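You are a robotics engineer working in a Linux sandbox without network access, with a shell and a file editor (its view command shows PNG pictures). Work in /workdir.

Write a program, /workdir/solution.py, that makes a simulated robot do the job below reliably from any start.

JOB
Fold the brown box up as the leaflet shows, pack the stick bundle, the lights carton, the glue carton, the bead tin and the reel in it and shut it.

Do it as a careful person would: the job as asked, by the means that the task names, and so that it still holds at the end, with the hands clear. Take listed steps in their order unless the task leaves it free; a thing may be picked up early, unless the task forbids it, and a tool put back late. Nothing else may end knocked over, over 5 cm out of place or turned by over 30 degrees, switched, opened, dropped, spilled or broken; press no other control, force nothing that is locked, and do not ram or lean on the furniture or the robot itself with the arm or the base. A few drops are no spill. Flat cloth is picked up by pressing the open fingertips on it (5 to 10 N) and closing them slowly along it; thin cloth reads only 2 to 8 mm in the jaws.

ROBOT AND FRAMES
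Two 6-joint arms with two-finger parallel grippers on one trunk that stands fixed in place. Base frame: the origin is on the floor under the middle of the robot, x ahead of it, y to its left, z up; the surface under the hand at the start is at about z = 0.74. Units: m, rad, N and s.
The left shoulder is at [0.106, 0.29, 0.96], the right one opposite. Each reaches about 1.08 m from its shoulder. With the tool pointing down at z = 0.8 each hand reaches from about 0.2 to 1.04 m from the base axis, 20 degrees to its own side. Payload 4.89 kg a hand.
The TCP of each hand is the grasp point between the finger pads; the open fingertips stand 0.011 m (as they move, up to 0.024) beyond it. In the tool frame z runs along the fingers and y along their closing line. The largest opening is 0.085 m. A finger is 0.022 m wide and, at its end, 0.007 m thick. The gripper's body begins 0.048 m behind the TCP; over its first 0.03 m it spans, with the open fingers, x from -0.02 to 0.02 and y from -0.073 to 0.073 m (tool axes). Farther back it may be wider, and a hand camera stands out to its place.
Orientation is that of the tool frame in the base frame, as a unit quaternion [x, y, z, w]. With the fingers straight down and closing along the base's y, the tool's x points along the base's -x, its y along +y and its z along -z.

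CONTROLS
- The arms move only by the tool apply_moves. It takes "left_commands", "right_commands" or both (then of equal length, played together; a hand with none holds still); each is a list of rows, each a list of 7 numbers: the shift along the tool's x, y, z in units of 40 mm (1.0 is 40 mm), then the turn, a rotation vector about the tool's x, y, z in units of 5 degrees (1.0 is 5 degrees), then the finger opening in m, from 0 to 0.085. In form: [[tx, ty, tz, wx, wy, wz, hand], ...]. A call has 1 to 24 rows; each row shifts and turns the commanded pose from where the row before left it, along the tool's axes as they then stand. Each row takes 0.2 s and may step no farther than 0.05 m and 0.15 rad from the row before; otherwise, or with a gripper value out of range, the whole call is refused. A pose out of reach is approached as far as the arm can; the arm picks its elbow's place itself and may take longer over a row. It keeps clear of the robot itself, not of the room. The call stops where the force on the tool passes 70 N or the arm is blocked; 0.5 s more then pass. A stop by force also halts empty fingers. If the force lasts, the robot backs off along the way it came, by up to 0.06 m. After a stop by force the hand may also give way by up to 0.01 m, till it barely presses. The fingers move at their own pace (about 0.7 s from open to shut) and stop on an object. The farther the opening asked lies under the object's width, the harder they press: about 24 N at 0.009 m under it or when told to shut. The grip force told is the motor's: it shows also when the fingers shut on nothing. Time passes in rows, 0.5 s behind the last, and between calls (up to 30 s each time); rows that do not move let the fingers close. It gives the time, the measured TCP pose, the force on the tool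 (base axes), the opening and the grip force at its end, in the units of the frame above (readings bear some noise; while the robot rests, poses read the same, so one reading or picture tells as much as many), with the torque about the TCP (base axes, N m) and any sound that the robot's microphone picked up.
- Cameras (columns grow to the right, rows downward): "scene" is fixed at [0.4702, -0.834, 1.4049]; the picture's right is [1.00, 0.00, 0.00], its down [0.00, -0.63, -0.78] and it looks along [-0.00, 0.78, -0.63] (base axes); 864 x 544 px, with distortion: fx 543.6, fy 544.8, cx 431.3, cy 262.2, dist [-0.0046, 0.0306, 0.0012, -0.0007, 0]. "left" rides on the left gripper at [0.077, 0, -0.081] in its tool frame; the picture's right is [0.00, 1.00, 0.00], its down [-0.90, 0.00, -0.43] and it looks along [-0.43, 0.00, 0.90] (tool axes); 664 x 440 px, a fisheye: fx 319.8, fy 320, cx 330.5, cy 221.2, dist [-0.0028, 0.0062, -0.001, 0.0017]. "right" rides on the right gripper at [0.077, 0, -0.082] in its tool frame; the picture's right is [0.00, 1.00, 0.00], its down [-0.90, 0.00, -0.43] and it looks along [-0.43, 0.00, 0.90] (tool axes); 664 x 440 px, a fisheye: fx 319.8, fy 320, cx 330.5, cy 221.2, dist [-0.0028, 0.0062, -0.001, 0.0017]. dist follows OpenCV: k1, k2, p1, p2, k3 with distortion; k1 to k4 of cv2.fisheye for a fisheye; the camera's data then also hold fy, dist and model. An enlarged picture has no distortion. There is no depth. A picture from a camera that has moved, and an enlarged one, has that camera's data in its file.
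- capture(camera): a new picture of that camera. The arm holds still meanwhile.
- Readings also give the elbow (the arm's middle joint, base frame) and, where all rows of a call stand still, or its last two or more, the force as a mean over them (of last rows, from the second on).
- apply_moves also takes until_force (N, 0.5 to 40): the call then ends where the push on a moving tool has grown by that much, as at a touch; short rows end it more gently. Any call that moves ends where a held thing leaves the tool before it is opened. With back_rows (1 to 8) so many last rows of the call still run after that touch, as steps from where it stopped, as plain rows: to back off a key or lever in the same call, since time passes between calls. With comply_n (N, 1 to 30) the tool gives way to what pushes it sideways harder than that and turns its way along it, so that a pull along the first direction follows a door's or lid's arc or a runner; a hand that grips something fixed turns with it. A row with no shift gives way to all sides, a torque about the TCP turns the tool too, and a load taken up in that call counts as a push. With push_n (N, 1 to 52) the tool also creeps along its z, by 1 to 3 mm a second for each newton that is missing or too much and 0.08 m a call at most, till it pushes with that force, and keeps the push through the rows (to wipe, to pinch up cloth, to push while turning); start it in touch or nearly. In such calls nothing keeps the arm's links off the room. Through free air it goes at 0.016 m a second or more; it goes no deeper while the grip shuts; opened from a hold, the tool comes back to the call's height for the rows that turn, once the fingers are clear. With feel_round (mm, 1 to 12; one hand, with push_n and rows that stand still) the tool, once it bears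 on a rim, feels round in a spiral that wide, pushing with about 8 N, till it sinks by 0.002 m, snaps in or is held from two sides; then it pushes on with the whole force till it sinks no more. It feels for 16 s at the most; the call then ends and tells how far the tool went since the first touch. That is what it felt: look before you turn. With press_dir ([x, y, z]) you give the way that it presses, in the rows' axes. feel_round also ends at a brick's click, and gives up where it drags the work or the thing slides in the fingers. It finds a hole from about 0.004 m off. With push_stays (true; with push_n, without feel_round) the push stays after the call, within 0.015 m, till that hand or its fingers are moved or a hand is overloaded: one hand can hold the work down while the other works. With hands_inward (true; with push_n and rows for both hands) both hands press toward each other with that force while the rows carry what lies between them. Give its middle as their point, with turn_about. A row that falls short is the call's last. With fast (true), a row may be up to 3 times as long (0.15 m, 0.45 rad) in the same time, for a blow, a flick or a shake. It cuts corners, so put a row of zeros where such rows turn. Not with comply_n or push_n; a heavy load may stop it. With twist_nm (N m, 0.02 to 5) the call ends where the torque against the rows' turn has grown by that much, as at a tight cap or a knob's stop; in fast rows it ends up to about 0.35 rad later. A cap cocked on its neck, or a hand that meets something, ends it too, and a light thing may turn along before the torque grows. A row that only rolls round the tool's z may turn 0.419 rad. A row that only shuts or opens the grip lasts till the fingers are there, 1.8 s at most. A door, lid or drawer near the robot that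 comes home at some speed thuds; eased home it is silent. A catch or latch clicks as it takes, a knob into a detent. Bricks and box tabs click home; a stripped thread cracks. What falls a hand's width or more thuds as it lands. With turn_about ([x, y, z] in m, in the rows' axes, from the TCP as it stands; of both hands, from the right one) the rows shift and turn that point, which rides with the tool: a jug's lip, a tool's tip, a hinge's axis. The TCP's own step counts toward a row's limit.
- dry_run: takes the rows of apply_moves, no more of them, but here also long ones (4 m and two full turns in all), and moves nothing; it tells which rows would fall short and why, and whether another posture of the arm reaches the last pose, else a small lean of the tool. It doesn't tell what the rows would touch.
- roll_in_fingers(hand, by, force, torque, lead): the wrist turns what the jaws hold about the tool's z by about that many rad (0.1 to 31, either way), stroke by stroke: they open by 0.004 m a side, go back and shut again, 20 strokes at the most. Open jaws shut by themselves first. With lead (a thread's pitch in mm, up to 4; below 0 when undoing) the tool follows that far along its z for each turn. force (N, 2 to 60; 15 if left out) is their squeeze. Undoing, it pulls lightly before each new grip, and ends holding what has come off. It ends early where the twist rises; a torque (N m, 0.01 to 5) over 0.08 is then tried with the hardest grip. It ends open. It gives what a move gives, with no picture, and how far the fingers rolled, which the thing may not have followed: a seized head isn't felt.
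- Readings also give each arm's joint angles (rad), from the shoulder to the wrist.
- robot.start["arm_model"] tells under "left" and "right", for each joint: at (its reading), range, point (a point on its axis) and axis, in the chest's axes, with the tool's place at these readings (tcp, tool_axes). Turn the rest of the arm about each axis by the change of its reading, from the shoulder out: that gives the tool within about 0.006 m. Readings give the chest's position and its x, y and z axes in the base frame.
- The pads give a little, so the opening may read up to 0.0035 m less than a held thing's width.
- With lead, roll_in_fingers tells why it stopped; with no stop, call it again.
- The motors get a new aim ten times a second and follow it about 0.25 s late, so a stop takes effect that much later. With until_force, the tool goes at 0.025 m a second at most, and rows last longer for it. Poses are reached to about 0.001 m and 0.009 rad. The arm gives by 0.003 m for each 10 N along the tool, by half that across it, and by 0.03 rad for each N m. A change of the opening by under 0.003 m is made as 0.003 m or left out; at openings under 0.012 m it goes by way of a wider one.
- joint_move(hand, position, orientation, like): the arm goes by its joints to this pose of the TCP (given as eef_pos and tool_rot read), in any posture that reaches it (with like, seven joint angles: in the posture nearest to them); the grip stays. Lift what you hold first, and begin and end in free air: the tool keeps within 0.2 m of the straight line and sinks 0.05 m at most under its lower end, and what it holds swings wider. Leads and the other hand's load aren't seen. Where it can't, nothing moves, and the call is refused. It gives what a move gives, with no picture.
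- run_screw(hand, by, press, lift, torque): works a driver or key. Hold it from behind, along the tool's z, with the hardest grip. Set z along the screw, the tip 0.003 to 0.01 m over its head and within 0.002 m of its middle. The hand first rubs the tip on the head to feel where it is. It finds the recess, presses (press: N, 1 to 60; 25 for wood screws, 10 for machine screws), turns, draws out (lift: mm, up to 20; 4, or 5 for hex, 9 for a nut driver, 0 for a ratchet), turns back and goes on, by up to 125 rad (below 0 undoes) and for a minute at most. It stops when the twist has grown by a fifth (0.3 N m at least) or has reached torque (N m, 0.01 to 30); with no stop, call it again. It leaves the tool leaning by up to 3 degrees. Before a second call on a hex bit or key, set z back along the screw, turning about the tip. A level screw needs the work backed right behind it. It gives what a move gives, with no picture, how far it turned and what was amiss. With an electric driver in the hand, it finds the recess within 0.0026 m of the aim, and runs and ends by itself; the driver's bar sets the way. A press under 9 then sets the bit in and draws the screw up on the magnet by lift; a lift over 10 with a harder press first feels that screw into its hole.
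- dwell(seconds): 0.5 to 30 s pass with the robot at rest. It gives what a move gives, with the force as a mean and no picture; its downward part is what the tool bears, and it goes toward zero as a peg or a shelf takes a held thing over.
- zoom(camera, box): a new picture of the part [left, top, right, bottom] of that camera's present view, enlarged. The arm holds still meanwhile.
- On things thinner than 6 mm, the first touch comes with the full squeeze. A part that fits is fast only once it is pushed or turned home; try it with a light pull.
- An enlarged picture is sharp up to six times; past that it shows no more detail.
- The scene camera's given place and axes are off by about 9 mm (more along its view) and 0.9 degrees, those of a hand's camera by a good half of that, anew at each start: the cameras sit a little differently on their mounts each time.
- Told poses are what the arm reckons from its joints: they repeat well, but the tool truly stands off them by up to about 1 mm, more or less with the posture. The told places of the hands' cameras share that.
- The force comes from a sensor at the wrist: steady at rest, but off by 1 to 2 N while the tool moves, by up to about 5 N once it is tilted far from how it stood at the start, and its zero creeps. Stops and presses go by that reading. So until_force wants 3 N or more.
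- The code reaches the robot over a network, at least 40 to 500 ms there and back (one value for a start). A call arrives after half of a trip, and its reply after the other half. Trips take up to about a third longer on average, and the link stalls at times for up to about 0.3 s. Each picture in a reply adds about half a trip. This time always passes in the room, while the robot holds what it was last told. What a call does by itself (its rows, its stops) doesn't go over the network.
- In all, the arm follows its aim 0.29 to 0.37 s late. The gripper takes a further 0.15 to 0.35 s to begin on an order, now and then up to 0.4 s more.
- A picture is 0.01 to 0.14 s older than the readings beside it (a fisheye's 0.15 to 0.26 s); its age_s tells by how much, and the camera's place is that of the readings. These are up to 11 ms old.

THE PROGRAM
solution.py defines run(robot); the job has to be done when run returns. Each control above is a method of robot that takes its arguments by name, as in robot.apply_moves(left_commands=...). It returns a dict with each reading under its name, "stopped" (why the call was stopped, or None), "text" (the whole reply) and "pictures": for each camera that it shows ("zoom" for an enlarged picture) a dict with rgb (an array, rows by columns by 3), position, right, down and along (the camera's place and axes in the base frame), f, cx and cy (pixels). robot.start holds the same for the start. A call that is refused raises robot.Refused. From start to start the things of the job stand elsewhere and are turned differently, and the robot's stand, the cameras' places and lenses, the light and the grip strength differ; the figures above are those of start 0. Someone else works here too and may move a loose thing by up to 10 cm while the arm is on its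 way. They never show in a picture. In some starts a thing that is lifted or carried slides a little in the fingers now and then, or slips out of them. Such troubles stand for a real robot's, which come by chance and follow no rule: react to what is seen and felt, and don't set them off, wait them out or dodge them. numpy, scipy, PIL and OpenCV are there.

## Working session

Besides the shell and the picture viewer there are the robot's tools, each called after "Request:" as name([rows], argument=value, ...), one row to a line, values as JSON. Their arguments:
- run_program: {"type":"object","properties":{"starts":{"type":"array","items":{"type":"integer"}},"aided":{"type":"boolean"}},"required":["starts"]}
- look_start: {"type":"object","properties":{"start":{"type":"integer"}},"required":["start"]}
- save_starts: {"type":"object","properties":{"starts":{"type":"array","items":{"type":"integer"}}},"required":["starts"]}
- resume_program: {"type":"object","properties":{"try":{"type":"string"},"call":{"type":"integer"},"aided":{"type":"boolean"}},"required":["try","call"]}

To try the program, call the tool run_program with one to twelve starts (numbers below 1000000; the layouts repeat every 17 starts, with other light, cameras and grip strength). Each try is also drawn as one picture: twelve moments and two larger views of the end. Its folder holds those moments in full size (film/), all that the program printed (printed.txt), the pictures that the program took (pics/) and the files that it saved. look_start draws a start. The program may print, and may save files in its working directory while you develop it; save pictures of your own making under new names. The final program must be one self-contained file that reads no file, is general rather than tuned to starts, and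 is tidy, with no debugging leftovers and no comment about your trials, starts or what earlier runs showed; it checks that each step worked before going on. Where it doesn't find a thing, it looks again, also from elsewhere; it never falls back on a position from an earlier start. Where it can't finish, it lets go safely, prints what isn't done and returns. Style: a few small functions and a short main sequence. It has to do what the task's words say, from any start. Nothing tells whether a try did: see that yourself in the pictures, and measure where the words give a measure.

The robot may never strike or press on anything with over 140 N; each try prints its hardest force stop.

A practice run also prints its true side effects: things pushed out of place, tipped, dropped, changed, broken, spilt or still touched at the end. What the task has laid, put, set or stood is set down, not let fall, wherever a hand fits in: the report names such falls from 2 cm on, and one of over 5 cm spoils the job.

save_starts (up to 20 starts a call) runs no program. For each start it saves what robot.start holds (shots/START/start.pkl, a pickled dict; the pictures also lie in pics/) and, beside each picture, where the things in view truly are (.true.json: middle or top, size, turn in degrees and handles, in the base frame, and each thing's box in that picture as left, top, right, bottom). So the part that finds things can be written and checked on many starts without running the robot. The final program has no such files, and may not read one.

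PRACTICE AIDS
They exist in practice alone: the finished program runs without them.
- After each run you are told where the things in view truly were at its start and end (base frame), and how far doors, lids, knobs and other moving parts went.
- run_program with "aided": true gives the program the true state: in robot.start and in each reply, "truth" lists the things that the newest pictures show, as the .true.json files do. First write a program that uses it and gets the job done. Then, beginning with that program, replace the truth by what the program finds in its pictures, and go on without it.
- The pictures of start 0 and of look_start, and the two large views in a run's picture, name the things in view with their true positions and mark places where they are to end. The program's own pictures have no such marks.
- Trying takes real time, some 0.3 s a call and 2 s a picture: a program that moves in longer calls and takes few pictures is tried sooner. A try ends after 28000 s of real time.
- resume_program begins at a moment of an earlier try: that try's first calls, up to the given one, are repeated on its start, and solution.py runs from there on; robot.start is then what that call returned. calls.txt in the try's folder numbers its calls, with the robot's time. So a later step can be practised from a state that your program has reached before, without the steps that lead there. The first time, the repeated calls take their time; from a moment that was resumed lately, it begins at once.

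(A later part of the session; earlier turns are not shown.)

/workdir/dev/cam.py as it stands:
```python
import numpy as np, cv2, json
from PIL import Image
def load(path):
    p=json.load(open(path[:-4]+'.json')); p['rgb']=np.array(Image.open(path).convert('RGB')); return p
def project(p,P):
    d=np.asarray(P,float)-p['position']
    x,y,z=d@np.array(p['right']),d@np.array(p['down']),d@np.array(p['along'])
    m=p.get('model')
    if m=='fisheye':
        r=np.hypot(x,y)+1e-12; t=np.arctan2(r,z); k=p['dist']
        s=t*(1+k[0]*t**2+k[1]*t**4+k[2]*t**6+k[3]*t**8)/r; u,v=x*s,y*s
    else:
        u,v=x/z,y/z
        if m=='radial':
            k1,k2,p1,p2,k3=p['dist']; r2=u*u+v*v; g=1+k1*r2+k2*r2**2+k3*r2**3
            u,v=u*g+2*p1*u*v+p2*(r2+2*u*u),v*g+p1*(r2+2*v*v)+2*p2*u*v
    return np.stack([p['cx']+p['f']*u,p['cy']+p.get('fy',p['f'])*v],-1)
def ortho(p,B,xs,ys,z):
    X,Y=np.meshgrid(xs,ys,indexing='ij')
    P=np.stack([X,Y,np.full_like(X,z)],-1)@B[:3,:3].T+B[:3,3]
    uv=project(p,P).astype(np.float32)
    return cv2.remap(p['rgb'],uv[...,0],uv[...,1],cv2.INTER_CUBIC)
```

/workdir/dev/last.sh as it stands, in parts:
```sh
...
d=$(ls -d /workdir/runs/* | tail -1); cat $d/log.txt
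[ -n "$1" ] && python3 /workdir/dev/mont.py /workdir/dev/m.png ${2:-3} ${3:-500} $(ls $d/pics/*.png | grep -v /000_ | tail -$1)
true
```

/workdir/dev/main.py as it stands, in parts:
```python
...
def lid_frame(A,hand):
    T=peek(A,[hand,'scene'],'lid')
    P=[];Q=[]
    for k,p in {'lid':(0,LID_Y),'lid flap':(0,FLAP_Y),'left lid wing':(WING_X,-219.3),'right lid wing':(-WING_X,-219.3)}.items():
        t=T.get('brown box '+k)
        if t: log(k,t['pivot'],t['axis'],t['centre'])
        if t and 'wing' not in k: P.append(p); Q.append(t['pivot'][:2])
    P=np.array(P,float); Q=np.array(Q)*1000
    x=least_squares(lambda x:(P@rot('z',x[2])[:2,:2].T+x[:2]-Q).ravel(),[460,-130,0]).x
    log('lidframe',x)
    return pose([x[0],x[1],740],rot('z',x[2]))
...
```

```bash
cd /workdir && python3 - <<'EOF'
import sys,pickle,json; sys.path.insert(0,'dev')
from cam import *
np.set_printoptions(suppress=True,precision=3,linewidth=200)
st=pickle.load(open('shots/10/start.pkl','rb'))
print(st.keys()); 
for j in st['arm_model']['right'] if isinstance(st['arm_model']['right'],list) else st['arm_model']['right'].items(): print(j)
tiles=[]
for n in range(17):
    st=pickle.load(open(f'shots/{n}/start.pkl','rb'))
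    p=st['pictures']['scene']
    xs=np.arange(1.15,0.1,-0.004); ys=np.arange(0.6,-0.85,-0.004)
    o=np.ascontiguousarray(ortho(p,np.eye(4),xs,ys,0.741))
    for x in np.arange(0.2,1.15,0.1): cv2.line(o,(0,int((1.15-x)/0.004)),(8 if abs(x-0.5)>0.01 else 20,int((1.15-x)/0.004)),(255,0,0),1)
    for y in np.arange(-0.8,0.6,0.2): cv2.line(o,(int((0.6-y)/0.004),250),(int((0.6-y)/0.004),262 if abs(y)>0.01 else 235),(255,0,0),1)
    cv2.putText(o,str(n),(5,18),0,0.6,(255,0,0),2)
    T={}
    for c in ('scene','left','right'):
        t=json.load(open(f'shots/{n}/pics/000_{c}.true.json')); t=t if isinstance(t,list) else t['things']
        T.update({x['name']:x for x in t})
    print(n,*[(k[-7:],T[k]['centre'][:2],T[k].get('yaw')) for k in ('brown box','brown box leaflet','green picking tray') if k in T])
    tiles.append(o)
tiles+= [np.zeros_like(o)]*3
Image.fromarray(np.vstack([np.hstack(tiles[i:i+5]) for i in range(0,20,5)])).save('dev/m.png')
EOF
```

```text
dict_keys(['stopped', 'text', 'time_s', 'left_eef_pos', 'left_tool_rot', 'left_force', 'left_torque', 'left_width', 'left_grasp_force', 'left_joint angles', 'left_elbow', 'right_eef_pos', 'right_tool_rot', 'right_force', 'right_torque', 'right_width', 'right_grasp_force', 'right_joint angles', 'right_elbow', 'chest position', 'chest axes', 'pictures', 'arm_model'])
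('at', [0.28152, 0.17104, 0.0, 1.74585, 1.91759, 1.57027, 0.28152])
('range', [[-2.96706, 2.96706], [-1.65806, 1.95477], [0.0, 0.0], [0.03491, 2.86234], [-1.15192, 4.76475], [-2.96706, 2.96706], [-3.05433, 3.05433]])
('point', [[0.06, -0.42, 0.0], [0.0217, -0.2874, 0.0], [0.0217, -0.2874, 0.0], [0.1276, -0.3932, 0.4188], [0.4818, -0.2907, 0.2858], [0.4465, -0.1687, 0.2858], [0.5426, -0.1409, 0.1858]])
('axis', [[0.0, 0.0, 1.0], [-0.2779, 0.9606, 0.0], [0.0, 0.0, 0.0], [-0.2779, 0.9606, 0.0], [0.2779, -0.9606, 0.0], [-0.9606, -0.2779, -0.0006], [0.0005, 0.0006, -1.0]])
('slides', [False, False, False, False, False, False, False])
('tcp', [0.5427, -0.1408, 0.0438])
('tool_axes', [[-1.0, -0.0001, -0.0005], [-0.0001, 1.0, 0.0006], [0.0005, 0.0006, -1.0]])
0 ('own box', [0.443, -0.121], 157.0) ('leaflet', [0.786, -0.112], -75.0) ('ng tray', [0.574, 0.285], -102.0)
1 ('own box', [0.407, -0.21], 165.0) ('leaflet', [0.726, -0.197], -94.0)
2 ('own box', [0.466, -0.19], 164.0) ('leaflet', [0.776, -0.243], -98.0) ('ng tray', [0.524, 0.177], 69.0)
3 ('own box', [0.384, -0.048], -150.0) ('leaflet', [0.752, -0.021], -94.0) ('ng tray', [0.432, 0.273], 65.0)
4 ('own box', [0.435, -0.137], -149.0) ('leaflet', [0.797, -0.135], -71.0) ('ng tray', [0.551, 0.287], 16.0)
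5 ('own box', [0.419, -0.325], -172.0) ('leaflet', [0.782, -0.178], -103.0) ('ng tray', [0.458, 0.126], -147.0)
6 ('own box', [0.327, -0.29], 175.0) ('leaflet', [0.707, -0.156], -94.0) ('ng tray', [0.43, 0.088], -160.0)
7 ('own box', [0.427, -0.198], 177.0) ('leaflet', [0.681, -0.151], -79.0) ('ng tray', [0.486, 0.281], -166.0)
8 ('own box', [0.409, -0.099], 174.0) ('leaflet', [0.75, -0.083], -78.0)
9 ('own box', [0.539, -0.273], 158.0) ('ng tray', [0.532, 0.202], -150.0)
10 ('own box', [0.464, -0.13], 179.0) ('leaflet', [0.779, -0.181], -104.0)
11 ('own box', [0.834, -0.206], -151.0) ('ng tray', [0.551, 0.139], 39.0)
12 ('own box', [0.393, -0.272], -159.0) ('leaflet', [0.756, -0.169], -93.0) ('ng tray', [0.421, 0.127], -24.0)
13 ('own box', [0.442, -0.114], 154.0) ('leaflet', [0.73, -0.014], -84.0) ('ng tray', [0.434, 0.261], -2.0)
14 ('own box', [0.475, -0.282], -179.0) ('ng tray', [0.494, 0.158], 40.0)
15 ('own box', [0.568, -0.274], -173.0)
16 ('own box', [0.402, -0.059], 160.0) ('leaflet', [0.707, -0.134], -81.0) ('ng tray', [0.587, 0.268], -7.0)
```

View /workdir/dev/m.png

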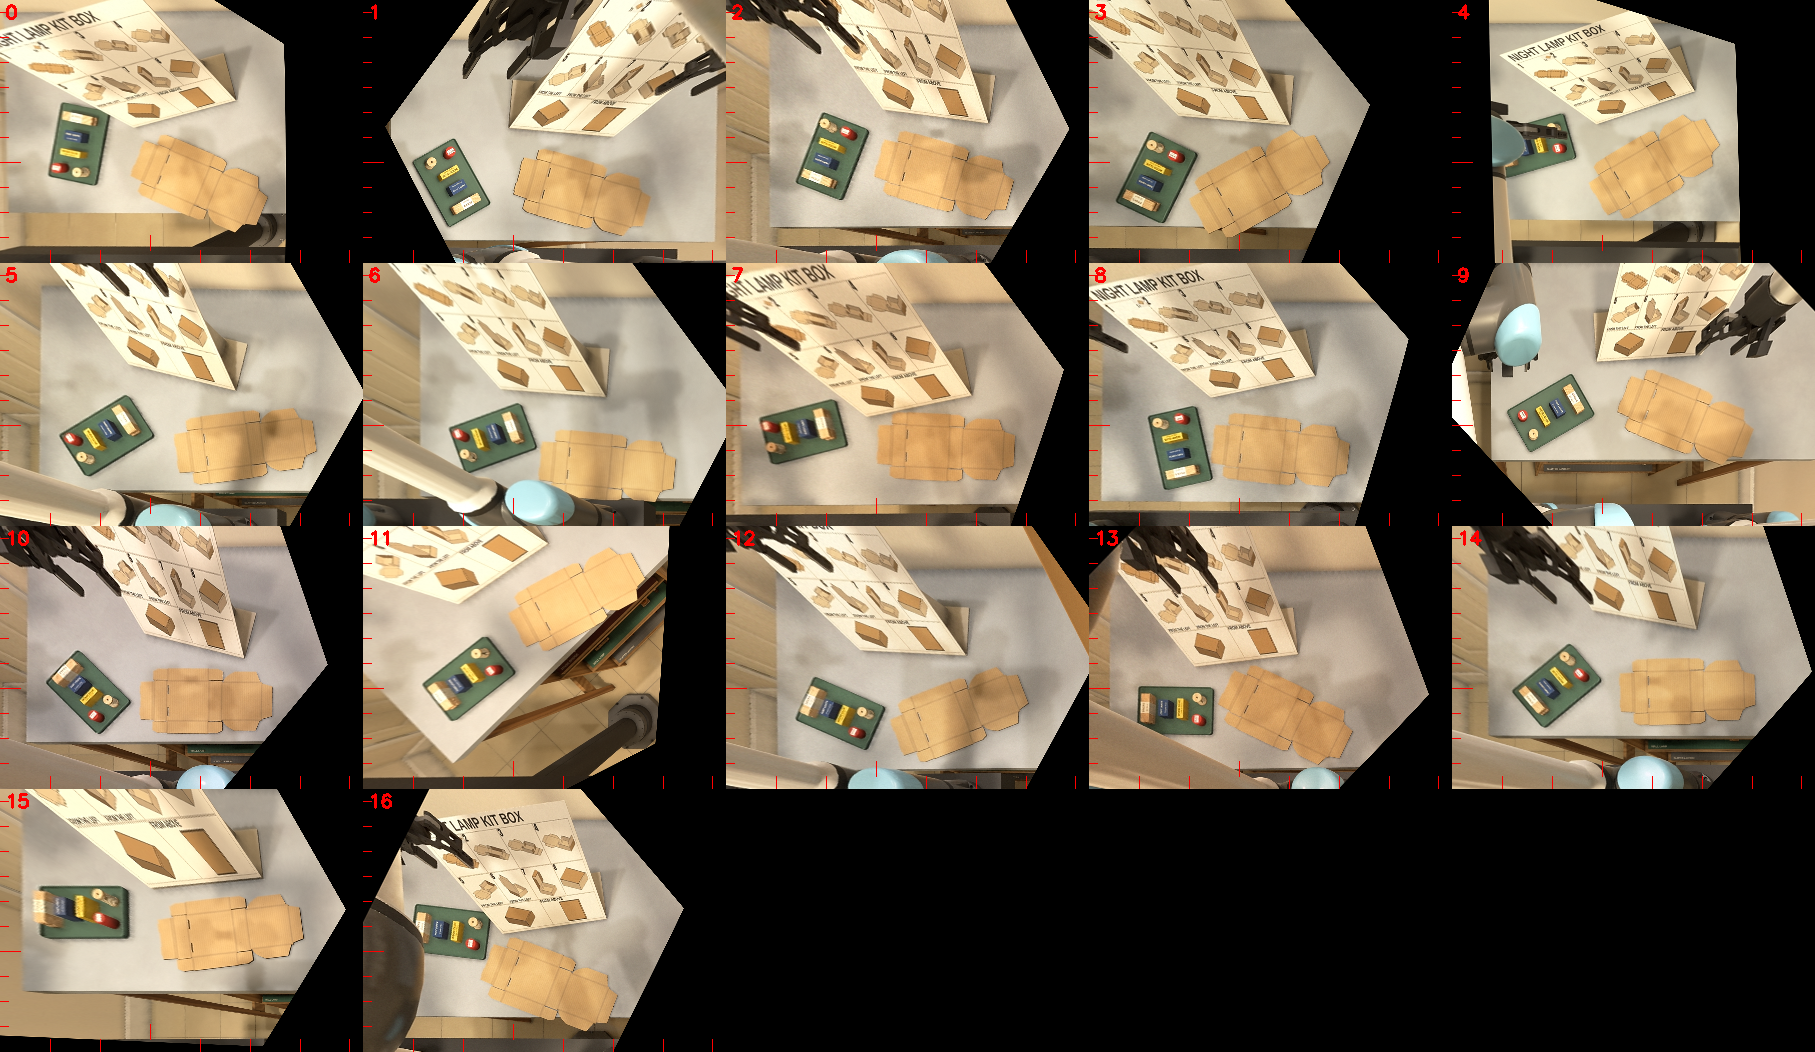

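```bash
cd /workdir && ls -la . src dev runs | head -100 && cat src/10_motion.py
```

```text
.:
total 60
drwxr-xr-x  9 agent agent  4096 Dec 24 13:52 .
drwxr-xr-x 22 root  root   4096 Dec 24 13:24 ..
drwxr-xr-x  2 agent agent  4096 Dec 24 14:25 __pycache__
drwxr-xr-x  2 agent agent  4096 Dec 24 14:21 dev
drwxr-xr-x  2 agent agent  4096 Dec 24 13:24 pics
drwxr-xr-x 23 agent agent  4096 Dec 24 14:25 runs
drwxr-xr-x 19 agent agent  4096 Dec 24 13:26 shots
-rw-r--r--  1 agent agent 19844 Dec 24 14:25 solution.py
drwxr-xr-x  2 agent agent  4096 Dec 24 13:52 src
drwxr-xr-x  3 agent agent  4096 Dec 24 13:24 start0

dev:
total 4732
drwxr-xr-x 2 agent agent    4096 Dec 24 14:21 .
drwxr-xr-x 9 agent agent    4096 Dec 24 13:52 ..
-rwxr-xr-x 1 agent agent     190 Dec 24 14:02 build.sh
-rw-r--r-- 1 agent agent     989 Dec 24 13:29 cam.py
-rw-r--r-- 1 agent agent    1528 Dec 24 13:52 devlib.py
-rw-r--r-- 1 agent agent    1633 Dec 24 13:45 e1.py
-rwxr-xr-x 1 agent agent     241 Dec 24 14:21 l.sh
-rwxr-xr-x 1 agent agent     238 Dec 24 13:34 last.sh
-rw-r--r-- 1 agent agent    4232 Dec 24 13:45 lib0.py
-rw-r--r-- 1 agent agent 2196158 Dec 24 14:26 m.png
-rw-r--r-- 1 agent agent 2590828 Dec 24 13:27 m2.png
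-rw-r--r-- 1 agent agent    3162 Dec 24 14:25 main.py
-rw-r--r-- 1 agent agent     605 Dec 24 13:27 mont.py
-rw-r--r-- 1 agent agent     829 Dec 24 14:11 x1.py

runs:
total 92
drwxr-xr-x 23 agent agent 4096 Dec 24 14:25 .
drwxr-xr-x  9 agent agent 4096 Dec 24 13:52 ..
drwxr-xr-x  4 agent agent 4096 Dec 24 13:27 002_start15
drwxr-xr-x  4 agent agent 4096 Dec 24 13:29 003_start10
drwxr-xr-x  4 agent agent 4096 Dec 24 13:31 004_start10
drwxr-xr-x  4 agent agent 4096 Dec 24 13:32 005_start10
drwxr-xr-x  4 agent agent 4096 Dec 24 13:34 006_start10
drwxr-xr-x  4 agent agent 4096 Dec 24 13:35 007_start10
drwxr-xr-x  4 agent agent 4096 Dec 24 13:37 008_start10
drwxr-xr-x  4 agent agent 4096 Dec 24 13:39 009_start10
drwxr-xr-x  4 agent agent 4096 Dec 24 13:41 010_start10
drwxr-xr-x  4 agent agent 4096 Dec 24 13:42 011_start10
drwxr-xr-x  4 agent agent 4096 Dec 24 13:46 012_start10
drwxr-xr-x  4 agent agent 4096 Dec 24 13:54 013_start10
drwxr-xr-x  4 agent agent 4096 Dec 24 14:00 014_start10
drwxr-xr-x  4 agent agent 4096 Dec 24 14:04 015_start10
drwxr-xr-x  4 agent agent 4096 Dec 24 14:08 016_start10
drwxr-xr-x  4 agent agent 4096 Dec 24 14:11 017_start10
drwxr-xr-x  4 agent agent 4096 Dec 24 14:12 018_start10
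drwxr-xr-x  4 agent agent 4096 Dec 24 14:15 019_start10
drwxr-xr-x  4 agent agent 4096 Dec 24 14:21 020_start10
drwxr-xr-x  4 agent agent 4096 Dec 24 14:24 021_start10
drwxr-xr-x  4 agent agent 4096 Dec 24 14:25 022_start10

src:
total 28
drwxr-xr-x 2 agent agent 4096 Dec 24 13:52 .
drwxr-xr-x 9 agent agent 4096 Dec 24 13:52 ..
-rw-r--r-- 1 agent agent 5186 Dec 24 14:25 10_motion.py
-rw-r--r-- 1 agent agent 9948 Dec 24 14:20 40_fold.py
import cv2
import numpy as np
from scipy.optimize import least_squares
from scipy.spatial.transform import Rotation

HANDS = ("left", "right")
DOWN = np.diag([-1.0, 1.0, -1.0])


class Failed(Exception):
    """A step that could not be done."""


# ---------------------------------------------------------------- poses (mm, degrees)

def sin(degrees):
    return np.sin(np.radians(degrees))


def cos(degrees):
    return np.cos(np.radians(degrees))


def rot(axis, degrees):
    return Rotation.from_euler(axis, degrees, degrees=True).as_matrix()


def pose(position=(0, 0, 0), rotation=np.eye(3)):
    matrix = np.eye(4)
    matrix[:3, :3], matrix[:3, 3] = rotation, position
    return matrix


def carry(frame, points):
    return np.asarray(points, float) @ frame[:3, :3].T + frame[:3, 3]


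def tip_length(opening):
    """How far the fingertips stand beyond the TCP."""
    return np.sqrt(57.15 ** 2 - (opening / 2 - 5.6) ** 2) - 32.65


def tips(frame, point, rotation, opening, at=(0, 0, 0)):
    """Waypoint that puts `at` (tool axes, from midway between the fingertips) on a point of a frame."""
    tcp = np.asarray(point, float) - rotation @ (np.asarray(at, float) + [0, 0, tip_length(opening)])
    return frame @ pose(tcp, rotation), opening


def shifted(waypoint, by):
    return pose(by) @ waypoint[0], waypoint[1]


# ---------------------------------------------------------------- the arms

class Arms:
    """Turns lists of waypoints (TCP pose, opening) into rows and keeps the commanded poses."""

    def __init__(self, robot):
        self.robot = robot
        self.reading = robot.start
        self.aim = {h: (self.tcp(h), min(85.0, self.opening(h))) for h in HANDS}

    def tcp(self, hand):
        rotation = Rotation.from_quat(self.reading[hand + "_tool_rot"]).as_matrix()
        return pose(1000 * np.array(self.reading[hand + "_eef_pos"]), rotation)

    def opening(self, hand):
        return 1000 * self.reading[hand + "_width"]

    def force(self, hand):
        return np.array(self.reading[hand + "_force"])

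    def wait(self, seconds):
        self.reading = self.robot.dwell(seconds=seconds)

    def go(self, step=40.0, touch=None, **paths):
        """Move through the waypoints, `step` mm a row. With `touch` (N), tell whether a touch ended it."""
        rows = self._spread({h: p if isinstance(p, list) else [p] for h, p in paths.items()}, step)
        options = {"until_force": touch} if touch else {}
        while rows:
            commands = {h + "_commands": self._commands(h, [r[h] for r in rows[:24]]) for h in rows[0]}
            self.reading = self.robot.apply_moves(**commands, **options)
            why = self.reading["stopped"]
            self.aim.update(rows[:24][-1])
            if "out of reach" in self.reading["text"]:
                log("REACH", [l for l in self.reading["text"].split("\n") if "out of reach" in l])
                self.aim = {h: (self.tcp(h), self.aim[h][1]) for h in HANDS}
                raise Failed("a pose was out of the arm's reach")
            if not why:
                rows = rows[24:]
                continue
            log("STOP", why[:150])
            idle = dict(self.aim)
            self.aim = {h: (self.tcp(h), self.aim[h][1]) for h in HANDS}
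            if touch and "as much as was asked" in why:
                return True
            if "left the tool" not in why:
                raise Failed("a move was stopped: " + why)
            rows = [{**idle, **r} for r in rows[int(why.split("row ")[1].split()[0]) - 1:]]
        return False

    def _spread(self, paths, step):
        rows, now = [], {h: self.aim[h] for h in paths}
        for k in range(max(map(len, paths.values()))):
            goal = {h: p[min(k, len(p) - 1)] for h, p in paths.items()}
            shift = {h: goal[h][0][:3, 3] - now[h][0][:3, 3] for h in paths}
            turn = {h: Rotation.from_matrix(now[h][0][:3, :3].T @ goal[h][0][:3, :3]) for h in paths}
            count = 1 + int(max(max(np.linalg.norm(shift[h]) / step, turn[h].magnitude() / 0.14) for h in paths))
            for part in np.arange(1, count + 1) / count:
                rows.append({h: (pose(now[h][0][:3, 3] + part * shift[h],
                                      now[h][0][:3, :3] @ (turn[h] ** part).as_matrix()),
                                 now[h][1] + part * (goal[h][1] - now[h][1])) for h in paths})
            now = goal
        return rows

    def _commands(self, hand, waypoints):
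        commands, before = [], self.aim[hand][0]
        for matrix, opening in waypoints:
            change, before = np.linalg.inv(before) @ matrix, matrix
            turn = Rotation.from_matrix(change[:3, :3]).as_rotvec(degrees=True)
            commands.append([*map(float, change[:3, 3] / 40), *map(float, turn / 5),
                             float(np.clip(opening, 0, 85)) / 1000])
        return commands

    def over(self, hand, waypoint, height=900.0):
        """Path that rises to a height, crosses over and comes down on a waypoint."""
        def raised(w):
            return shifted(w, (0, 0, max(0.0, height - w[0][2, 3])))
        return [raised(self.aim[hand]), raised(waypoint), waypoint]
```

```bash
cd /workdir && cat src/40_fold.py && cat dev/devlib.py dev/main.py dev/build.sh dev/l.sh dev/cam.py
```

```text
# ---------------------------------------------------------------- folding

CARD = 3.0
SIDE_X, WALL_Y, EAR_Y = 81.3, 86.7, 83.2


def hold(arms, box, hand, x, y, opening=70.0, camera_up=True, lean=35):
    """Press the base on the table, with the hand leaning away to its own side."""
    side = 1 if hand == "left" else -1
    rotation = rot("x", -lean * side) @ rot("z", 90 * side * (1 if camera_up else -1)) @ DOWN
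    arms.go(**{hand: arms.over(hand, tips(box, (x, y, 22), rotation, opening))})
    arms.go(step=5, **{hand: tips(box, (x, y, -4), rotation, opening)})


def withdraw(arms, hand, height=940.0):
    waypoint = arms.aim[hand]
    arms.go(step=20, **{hand: shifted(waypoint, (0, 0, max(0.0, height - waypoint[0][2, 3])))})


class Scoop:
    """Gets two fingers under a panel that lies flat, and swings it about its crease.

    The frame lies on the table under the crease, its x pointing from the free edge to the crease."""

    def __init__(self, arms, hand, frame, reach, opening, flip=False):
        self.arms, self.hand, self.frame, self.reach, self.opening = arms, hand, frame, reach, opening
        self.span = opening + 13
        self.sign = -1 if flip else 1

    def at(self, x, z, yaw=0.0, roll=0.0, lean=0.0, finger=0.0, depth=0.0, y=0.0):
        rotation = rot("z", -yaw) @ rot("x", roll) @ rot("y", -lean) @ rot("z", 90 - 90 * self.sign) @ DOWN
        point = (-11 * self.sign, finger * self.span / 2 * self.sign, -depth)
        return tips(self.frame, (x, y + (finger - 1) * self.span / 2, z), rotation, self.opening, point)

    def on_arc(self, angle, radius=None, **how):
        radius = radius or self.reach
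        return self.at(-radius * cos(angle) - 1.5 * sin(angle), 1.5 + radius * sin(angle) - 1.5 * cos(angle), **how)

    def go(self, path, step=6.0):
        self.arms.go(step=step, **{self.hand: path})

    def push(self):
        return -(self.frame[:3, 0] @ self.arms.force(self.hand))

    def get_under(self):
        """One finger drags the edge up by friction while the other stays low and swings in under it."""
        first = {"yaw": 4.0, "finger": 1}
        self.go(self.arms.over(self.hand, self.at(-self.reach - 7, 10, **first)), 40)
        self.go(self.at(-self.reach - 6, -0.8, **first), 4)
        idle, x = self.push(), -self.reach + 3.5
        for _ in range(4):
            self.go(self.at(x, -0.8, **first), 4)
            show(self.arms, self.frame, "edge", [self.hand])
            missing = 12 - (self.push() - idle)
            if missing < 2:
                break
            x += min(missing / 3, 2.5)
        roll = np.degrees(np.arcsin(7.5 / self.span))
        self.go([self.at(x, -0.8 + 7.5 * k / 2, roll=roll * k / 2, **first) for k in (1, 2)]
                + [self.at(x - 3, 8, yaw=-6, roll=roll, lean=6, finger=1)])
        show(self.arms, self.frame, "under", [self.hand])
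        self.frame = self.frame @ pose((x + self.reach - 5, 0, 0))
        low = {"finger": -1, "yaw": -10, "depth": 6}
        self.go([self.on_arc(np.degrees(height / self.reach), self.reach - over, roll=r, lean=lean, **low)
                 for height, over, r, lean in ((10, 4.5, roll, 13), (16, 4, roll, 22), (24, 3, 0, 27))])
        show(self.arms, self.frame, "lifted", [self.hand])
        peek(self.arms, [self.hand], "lifted")


def fold_side(arms, box, side):
    hold(arms, box, "left", -45 * side, 15, opening=0, camera_up=False)
    frame = box @ pose((side * SIDE_X, 15, 0), rot("z", 90 + 90 * side))
    scoop = Scoop(arms, "right", frame, 51.5, 30, flip=side > 0)
    scoop.get_under()
    scoop.go([scoop.on_arc(40, 49, lean=25, depth=7), scoop.on_arc(55, 50, lean=20, depth=10), scoop.on_arc(70, lean=18, depth=12)])
    show(arms, box, "70")
    scoop.go([scoop.on_arc(a, 40, lean=15) for a in (85, 100, 115, 128, 138, 146)], 8)
    show(arms, box, "top")
    peek(arms, ["right"], "held")
    arms.wait(12)
    scoop.go([scoop.on_arc(a, 40, lean=15) for a in (125, 105, 85, 65)], 10)
    withdraw(arms, "right")
    peek(arms, ["right"], "released")
    withdraw(arms, "left")


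def fold_ear(arms, box, hand, side, end):
    """Push an ear round with a fingertip, low down so that its side wall is not pushed over."""
    def at(angle, lift=0.0):
        along = np.array([-side * sin(angle), end * cos(angle), 0])
        normal = np.array([side * cos(angle), end * sin(angle), 0])
        lean = np.interp(angle, [20, 75, 110, 150], [12, 24, 24, 18])
        half = 11 * abs(normal[0]) + 9 * abs(normal[1])
        rotation = Rotation.from_rotvec(np.cross([0, 0, 1], normal) * lean, degrees=True).as_matrix() @ DOWN
        point = np.array([side * (SIDE_X + 1), end * EAR_Y, 5 + half * sin(lean) + lift])
        return tips(box, point + 44 * along + (CARD / 2 + half * cos(lean)) * normal, rotation, 0)
    arms.go(**{hand: arms.over(hand, at(-22, 12), 850)})
    arms.go(step=8, **{hand: [at(a) for a in range(-18, 31, 12)]})
    show(arms, box, "ear30", [hand]); peek(arms, [hand], "30")
    arms.go(step=8, **{hand: [at(a) for a in range(42, 151, 12)]})
    show(arms, box, "ear")
    peek(arms, [hand], "held")
    arms.wait(12)
    arms.go(step=12, **{hand: [at(a) for a in (135, 120, 105, 90, 75, 60)] + [at(60, 80)]})


def raise_front(arms, box):
    scoop = Scoop(arms, "left", box @ pose((0, WALL_Y, 0), rot("z", -90)), 106.3, 30)
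    scoop.get_under()
    scoop.go([scoop.on_arc(a, r, lean=lean, depth=depth) for a, r, lean, depth in
              ((22, 103, 27, 7), (35, 104, 25, 8), (50, 105, 22, 10), (70, 106, 18, 12))], 8)
    show(arms, box, "70"); peek(arms, ["left"], "70")
    scoop.go([scoop.on_arc(a, 92, lean=15) for a in (85, 95, 102)], 8)
    show(arms, box, "top"); peek(arms, ["left", "scene"], "held")
    arms.wait(5)
    scoop.go([scoop.on_arc(a, 92, lean=15) for a in (85, 70, 55, 42)], 10)
    peek(arms, ["left"], "released")


def roll_front(arms, box):
    """One finger leads the inner wall over the ears, the other backs the front wall; then they pinch."""
    def at(y, z, opening=44.0, lean=0.0):
        return tips(box, (-35, y, z), rot("y", -15) @ rot("x", -lean) @ DOWN, opening, (0, -opening / 2, 0))

    def on_wall(angle):
        return at(WALL_Y + 90 * cos(angle) + 10, 1.5 + 90 * sin(angle) - 2, lean=10)
    arms.go(left=arms.over("left", on_wall(38), 880))
    arms.go(step=10, left=[on_wall(a) for a in (50, 65, 80, 90)])
    arms.go(step=5, left=[at(y, z) for y, z in ((80, 94), (65, 88), (52, 77), (46, 61), (45, 45), (45, 35))])
    show(arms, box, "rolled"); peek(arms, ["left"], "rolled")
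    arms.go(step=2, left=[at(88 - opening, z, opening) for opening, z in ((36, 30), (28, 25), (20, 21), (14, 19))])
    show(arms, box, "closed"); peek(arms, ["left"], "closed")
    arms.go(left=[(at(78.5, 19, 9.5)[0], 6.0)] * 4)
    show(arms, box, "pinch"); peek(arms, ["left"], "pinch")


def lock_front(arms, box):
    """Press the wall top down so that the tabs go into their slots."""
    def at(y, z):
        return tips(box, (45, y, z), rot("y", 10) @ rot("x", 15) @ rot("z", 90) @ DOWN, 0)
    arms.go(step=20, right=shifted(arms.aim["right"], (0, 0, 70)))
    arms.go(right=[at(20, 110), at(81, 75), at(81, 62)])
    for z in range(54, 33, -2):
        arms.go(step=4, right=at(81, z))
        show(arms, box, f"z{z}"); peek(arms, ["left"])
        if arms.force("right")[2] > 42:
            break
    arms.go(step=15, right=[at(81, 80), at(-30, 160)])
    peek(arms, ["left"], "pressed")
    arms.go(left=[(arms.aim["left"][0], 30.0)] * 4)
    peek(arms, ["left", "scene"], "open")


LID_Y, FLAP_Y, WING_X, TUCK = -137.8, -300.8, 75.7, 42.3


def raise_back(arms, box):
    arms.go(left=arms.over("left", tips(box, (0, 83.3, 20), DOWN, 30)))
    arms.go(left=[(arms.aim["left"][0], 0.0)] * 2)
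    reach = TUCK - FLAP_Y - WALL_Y
    scoop = Scoop(arms, "right", box @ pose((0, -WALL_Y, 0), rot("z", 90)) @ pose((0, 15, 0)), reach, 30)
    scoop.get_under()
    scoop.go([scoop.on_arc(a, reach - 2, lean=lean, depth=depth) for a, lean, depth in
              ((10, 30, 10), (20, 32, 14), (30, 32, 16), (40, 30, 18), (50, 25, 18), (60, 20, 20), (70, 15, 20))], 15)
    show(arms, box, "70"); peek(arms, ["scene", "left"], "70")
    scoop.go([scoop.on_arc(a, reach - 22, lean=12) for a in (80, 90, 103)], 15)
    show(arms, box, "top"); peek(arms, ["scene", "left"], "held")
    arms.wait(12)
    scoop.go([scoop.on_arc(a, reach - 22, lean=12) for a in (90, 78, 66, 54)]
             + [scoop.on_arc(a, reach - 10, lean=30) for a in (45, 36)] + [scoop.on_arc(33, reach + 25, lean=30)], 20)
    peek(arms, ["scene", "left"], "released")
    arms.go(left=[(arms.aim["left"][0], 30.0)] * 2)


def on_lid(box, x, y, angle, rotation, height):
    """Closed fingertips at a height above the lid's outer face, the lid being raised by an angle."""
    place = box @ pose((0, -WALL_Y, 0), rot("x", -angle))
    return tips(box, carry(np.linalg.inv(box) @ place, (x, y + WALL_Y, height)), rotation, 0)


def lay_lid(arms, box, hand, x, y, rotation):
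    arms.go(**{hand: arms.over(hand, on_lid(box, x, y, 75, rotation, 10), 960)})
    arms.go(step=12, **{hand: [on_lid(box, x, y, a, rotation, 9) for a in (60, 45, 30, 15, 5)]})
    arms.go(step=5, **{hand: on_lid(box, x, y, 0, rotation, -4)})


def free_lid(arms, box, hand, x, y, rotation):
    arms.go(step=10, **{hand: [on_lid(box, x, y, a, rotation, 9) for a in (0, 15, 30, 45, 60, 75)]})


def crease_tuck(arms, hand, frame, flip, top):
    scoop = Scoop(arms, hand, frame, TUCK, 30, flip)
    scoop.get_under()
    scoop.go([scoop.on_arc(48, TUCK - 2, lean=25, depth=7), scoop.on_arc(60, lean=20, depth=9), scoop.on_arc(72, lean=16, depth=10)]
             + [scoop.on_arc(a, 32, lean=15) for a in (88, 105, 122, 138)]
             + [scoop.on_arc(a, 32, lean=8) for a in (150, top)])
    show(arms, frame, "top"); peek(arms, [hand, "scene"], "held")
    arms.wait(12)
    scoop.go([scoop.on_arc(a, 32, lean=15) for a in (140, 120, 100, 80, 65)], 10)
import pickle
np.set_printoptions(suppress=True,precision=2,linewidth=200)
LOG=open('log.txt','w')
def log(*a): print(*a,file=LOG,flush=True)
def truth(r): return {t['name']:t for t in r.get('truth') or []}
PIV={'brown box left side':(81.3,0),'brown box right side':(-81.3,0),'brown box front wall':(0,86.7),'brown box back wall':(0,-86.7)}
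def true_frame(T):
    b=T['brown box']; P=[(0,0)]; Q=[b['centre'][:2]]
    for k,p in PIV.items():
        if k in T: P.append(p); Q.append(T[k]['pivot'][:2])
    P=np.array(P,float); Q=np.array(Q)*1000
    def res(x): return np.r_[(P@rot('z',x[2])[:2,:2].T+x[:2]-Q).ravel(),x[2]-(b['yaw']-180)]
    x=least_squares(res,[*Q[0],b['yaw']-180]).x
    return pose([x[0],x[1],740],rot('z',x[2]))
NSHOT=[0]
def peek(A,cams=('scene',),tag=''):
    T={}
    for c in cams:
        r=A.robot.capture(camera=c); T.update(truth(r))
    b=T.get('brown box')
    log('LOOK',tag,b and (b['centre'],b['yaw'],b['tilt']),{k[10:]:v['now'] for k,v in T.items() if 'now' in v and abs(v['now'])>0.7})
    return T
def show(A,B,tag,hands=HANDS):
    r=A.reading; s=f"{tag} t={r['time_s']}"
    for h in hands:
        m=np.linalg.inv(B)@A.tcp(h); c=np.linalg.inv(B)@A.aim[h][0]; w=A.opening(h)
        s+=f" | {h[0]} tip={np.round((m[:3,3]+m[:3,2]*tip_length(w)),1)} err={np.round((m[:3,3]-c[:3,3]),1)} F={np.round(B[:3,:3].T@A.force(h),1)} w={w:.1f}"
    snd=[l[:150] for l in r['text'].split('\n') if not l.startswith(('time_s','left_','right_','chest','left joints','right joints'))]
    log(s,snd or '')
def view(A,B,hand='right',x=-20,y=0,z=170,tag='view'):
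    A.go(**{hand:A.over(hand,tips(B,(x,y,z),DOWN@rot('y',15),85))})
    T=peek(A,[hand],tag); return true_frame(T)
def park(A,B,hand):
    s=1 if hand=='left' else -1
    A.go(**{hand:A.over(hand,tips(B,(0,s*280,220),DOWN,A.aim[hand][1]))})
def relook(A,B):
    park(A,B,'left'); B=view(A,B); park(A,B,'right'); return B
def st_sides(A,B):
    for side in (-1,1):
        fold_side(A,B,side); B=relook(A,B)
    return B
def st_ears(A,B):
    for hand,other,end in (('left','right',1),('right','left',-1)):
        hold(A,B,other,0,-end*25)
        for side in (-1,1): fold_ear(A,B,hand,side,end)
        withdraw(A,hand); withdraw(A,other); B=relook(A,B)
    return B
def st_front(A,B):
    hold(A,B,'right',0,-20,opening=40,camera_up=False,lean=30)
    raise_front(A,B); withdraw(A,'left',880); roll_front(A,B); lock_front(A,B)
    withdraw(A,'left'); withdraw(A,'right'); return relook(A,B)
def st_back(A,B):
    raise_back(A,B); withdraw(A,'left'); withdraw(A,'right',1000); park(A,B,'left'); peek(A); return B
def lid_frame(A,hand):
    T=peek(A,[hand,'scene'],'lid')
    P=[];Q=[]
    for k,p in {'lid':(0,LID_Y),'lid flap':(0,FLAP_Y),'left lid wing':(WING_X,-219.3),'right lid wing':(-WING_X,-219.3)}.items():
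        t=T.get('brown box '+k)
        if t: log(k,t['pivot'],t['axis'],t['centre'])
        if t and 'wing' not in k: P.append(p); Q.append(t['pivot'][:2])
    P=np.array(P,float); Q=np.array(Q)*1000
    x=least_squares(lambda x:(P@rot('z',x[2])[:2,:2].T+x[:2]-Q).ravel(),[460,-130,0]).x
    log('lidframe',x)
    return pose([x[0],x[1],740],rot('z',x[2]))
def st_wings(A,B):
    R=rot('x',-27)@rot('z',-90)@DOWN
    for side in (-1,1):
        lay_lid(A,B,'left',-35*side,-240,R); show(A,B,'laid')
        A.go(right=A.over('right',tips(B,(side*70,-330,150),DOWN,30),940))
        L=lid_frame(A,'right')
        crease_tuck(A,'right',L@pose((side*WING_X,-240-side*0,0),rot('z',90+90*side))@pose((0,21.5,0)),side>0,163)
        withdraw(A,'right',900); peek(A,['right'],'released'); A.go(right=shifted(A.aim['right'],(0,-200,60)))
        free_lid(A,B,'left',-35*side,-240,R); T=peek(A,['scene','left','right'],'freed')
        B=true_frame(T)
    return B
def st_flap(A,B):
    R=rot('x',-27)@rot('z',-90)@DOWN
    lay_lid(A,B,'left',0,-205,R); show(A,B,'laid')
    A.go(right=A.over('right',tips(B,(0,-380,150),rot('z',90)@DOWN,30),940))
    L=lid_frame(A,'right')
    crease_tuck(A,'right',L@pose((0,FLAP_Y,0),rot('z',90))@pose((0,21.5,0)),False,172)
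    withdraw(A,'right',900); peek(A,['right'],'released'); A.go(right=shifted(A.aim['right'],(0,-120,60)))
    free_lid(A,B,'left',0,-205,R); withdraw(A,'left',1000); park(A,B,'left'); T=peek(A,['scene','left','right'],'freed')
    return true_frame(T)
def run(robot):
    A=Arms(robot); T=truth(robot.start)
    B=true_frame(T) if 'brown box' in T else pose((466,-131,740))
    if not STAGES.startswith(('wings','flap','shut')): B=relook(A,B)
    else: B=true_frame(peek(A,['scene','left','right']))
    for st in STAGES.split():
        log('=====',st,'t',A.reading['time_s']); B=globals()['st_'+st](A,B)
    peek(A)
    A.wait(0.5)
#!/bin/bash
# usage: build.sh "stage stage" [main]
cd /workdir; (cat src/[0-8]*.py dev/devlib.py; echo "STAGES='$1'"; cat ${2:-dev/main.py}) > solution.py; python3 -m py_compile solution.py
#!/bin/bash
# log of last run without the settled parts
/workdir/dev/last.sh "$@" | sed -E "s/(, )?'(left|right) (back ear|front ear|side)': 8[5-9][0-9.]*//g; s/(, )?'(wall top|inner wall|front wall)': (8[89]|9[01])[0-9.]*//g" | cut -c1-260
import numpy as np, cv2, json
from PIL import Image
def load(path):
    p=json.load(open(path[:-4]+'.json')); p['rgb']=np.array(Image.open(path).convert('RGB')); return p
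def project(p,P):
    d=np.asarray(P,float)-p['position']
    x,y,z=d@np.array(p['right']),d@np.array(p['down']),d@np.array(p['along'])
    m=p.get('model')
    if m=='fisheye':
        r=np.hypot(x,y)+1e-12; t=np.arctan2(r,z); k=p['dist']
        s=t*(1+k[0]*t**2+k[1]*t**4+k[2]*t**6+k[3]*t**8)/r; u,v=x*s,y*s
    else:
        u,v=x/z,y/z
        if m=='radial':
            k1,k2,p1,p2,k3=p['dist']; r2=u*u+v*v; g=1+k1*r2+k2*r2**2+k3*r2**3
            u,v=u*g+2*p1*u*v+p2*(r2+2*u*u),v*g+p1*(r2+2*v*v)+2*p2*u*v
    return np.stack([p['cx']+p['f']*u,p['cy']+p.get('fy',p['f'])*v],-1)
def ortho(p,B,xs,ys,z):
    X,Y=np.meshgrid(xs,ys,indexing='ij')
    P=np.stack([X,Y,np.full_like(X,z)],-1)@B[:3,:3].T+B[:3,3]
    uv=project(p,P).astype(np.float32)
    return cv2.remap(p['rgb'],uv[...,0],uv[...,1],cv2.INTER_CUBIC)
```

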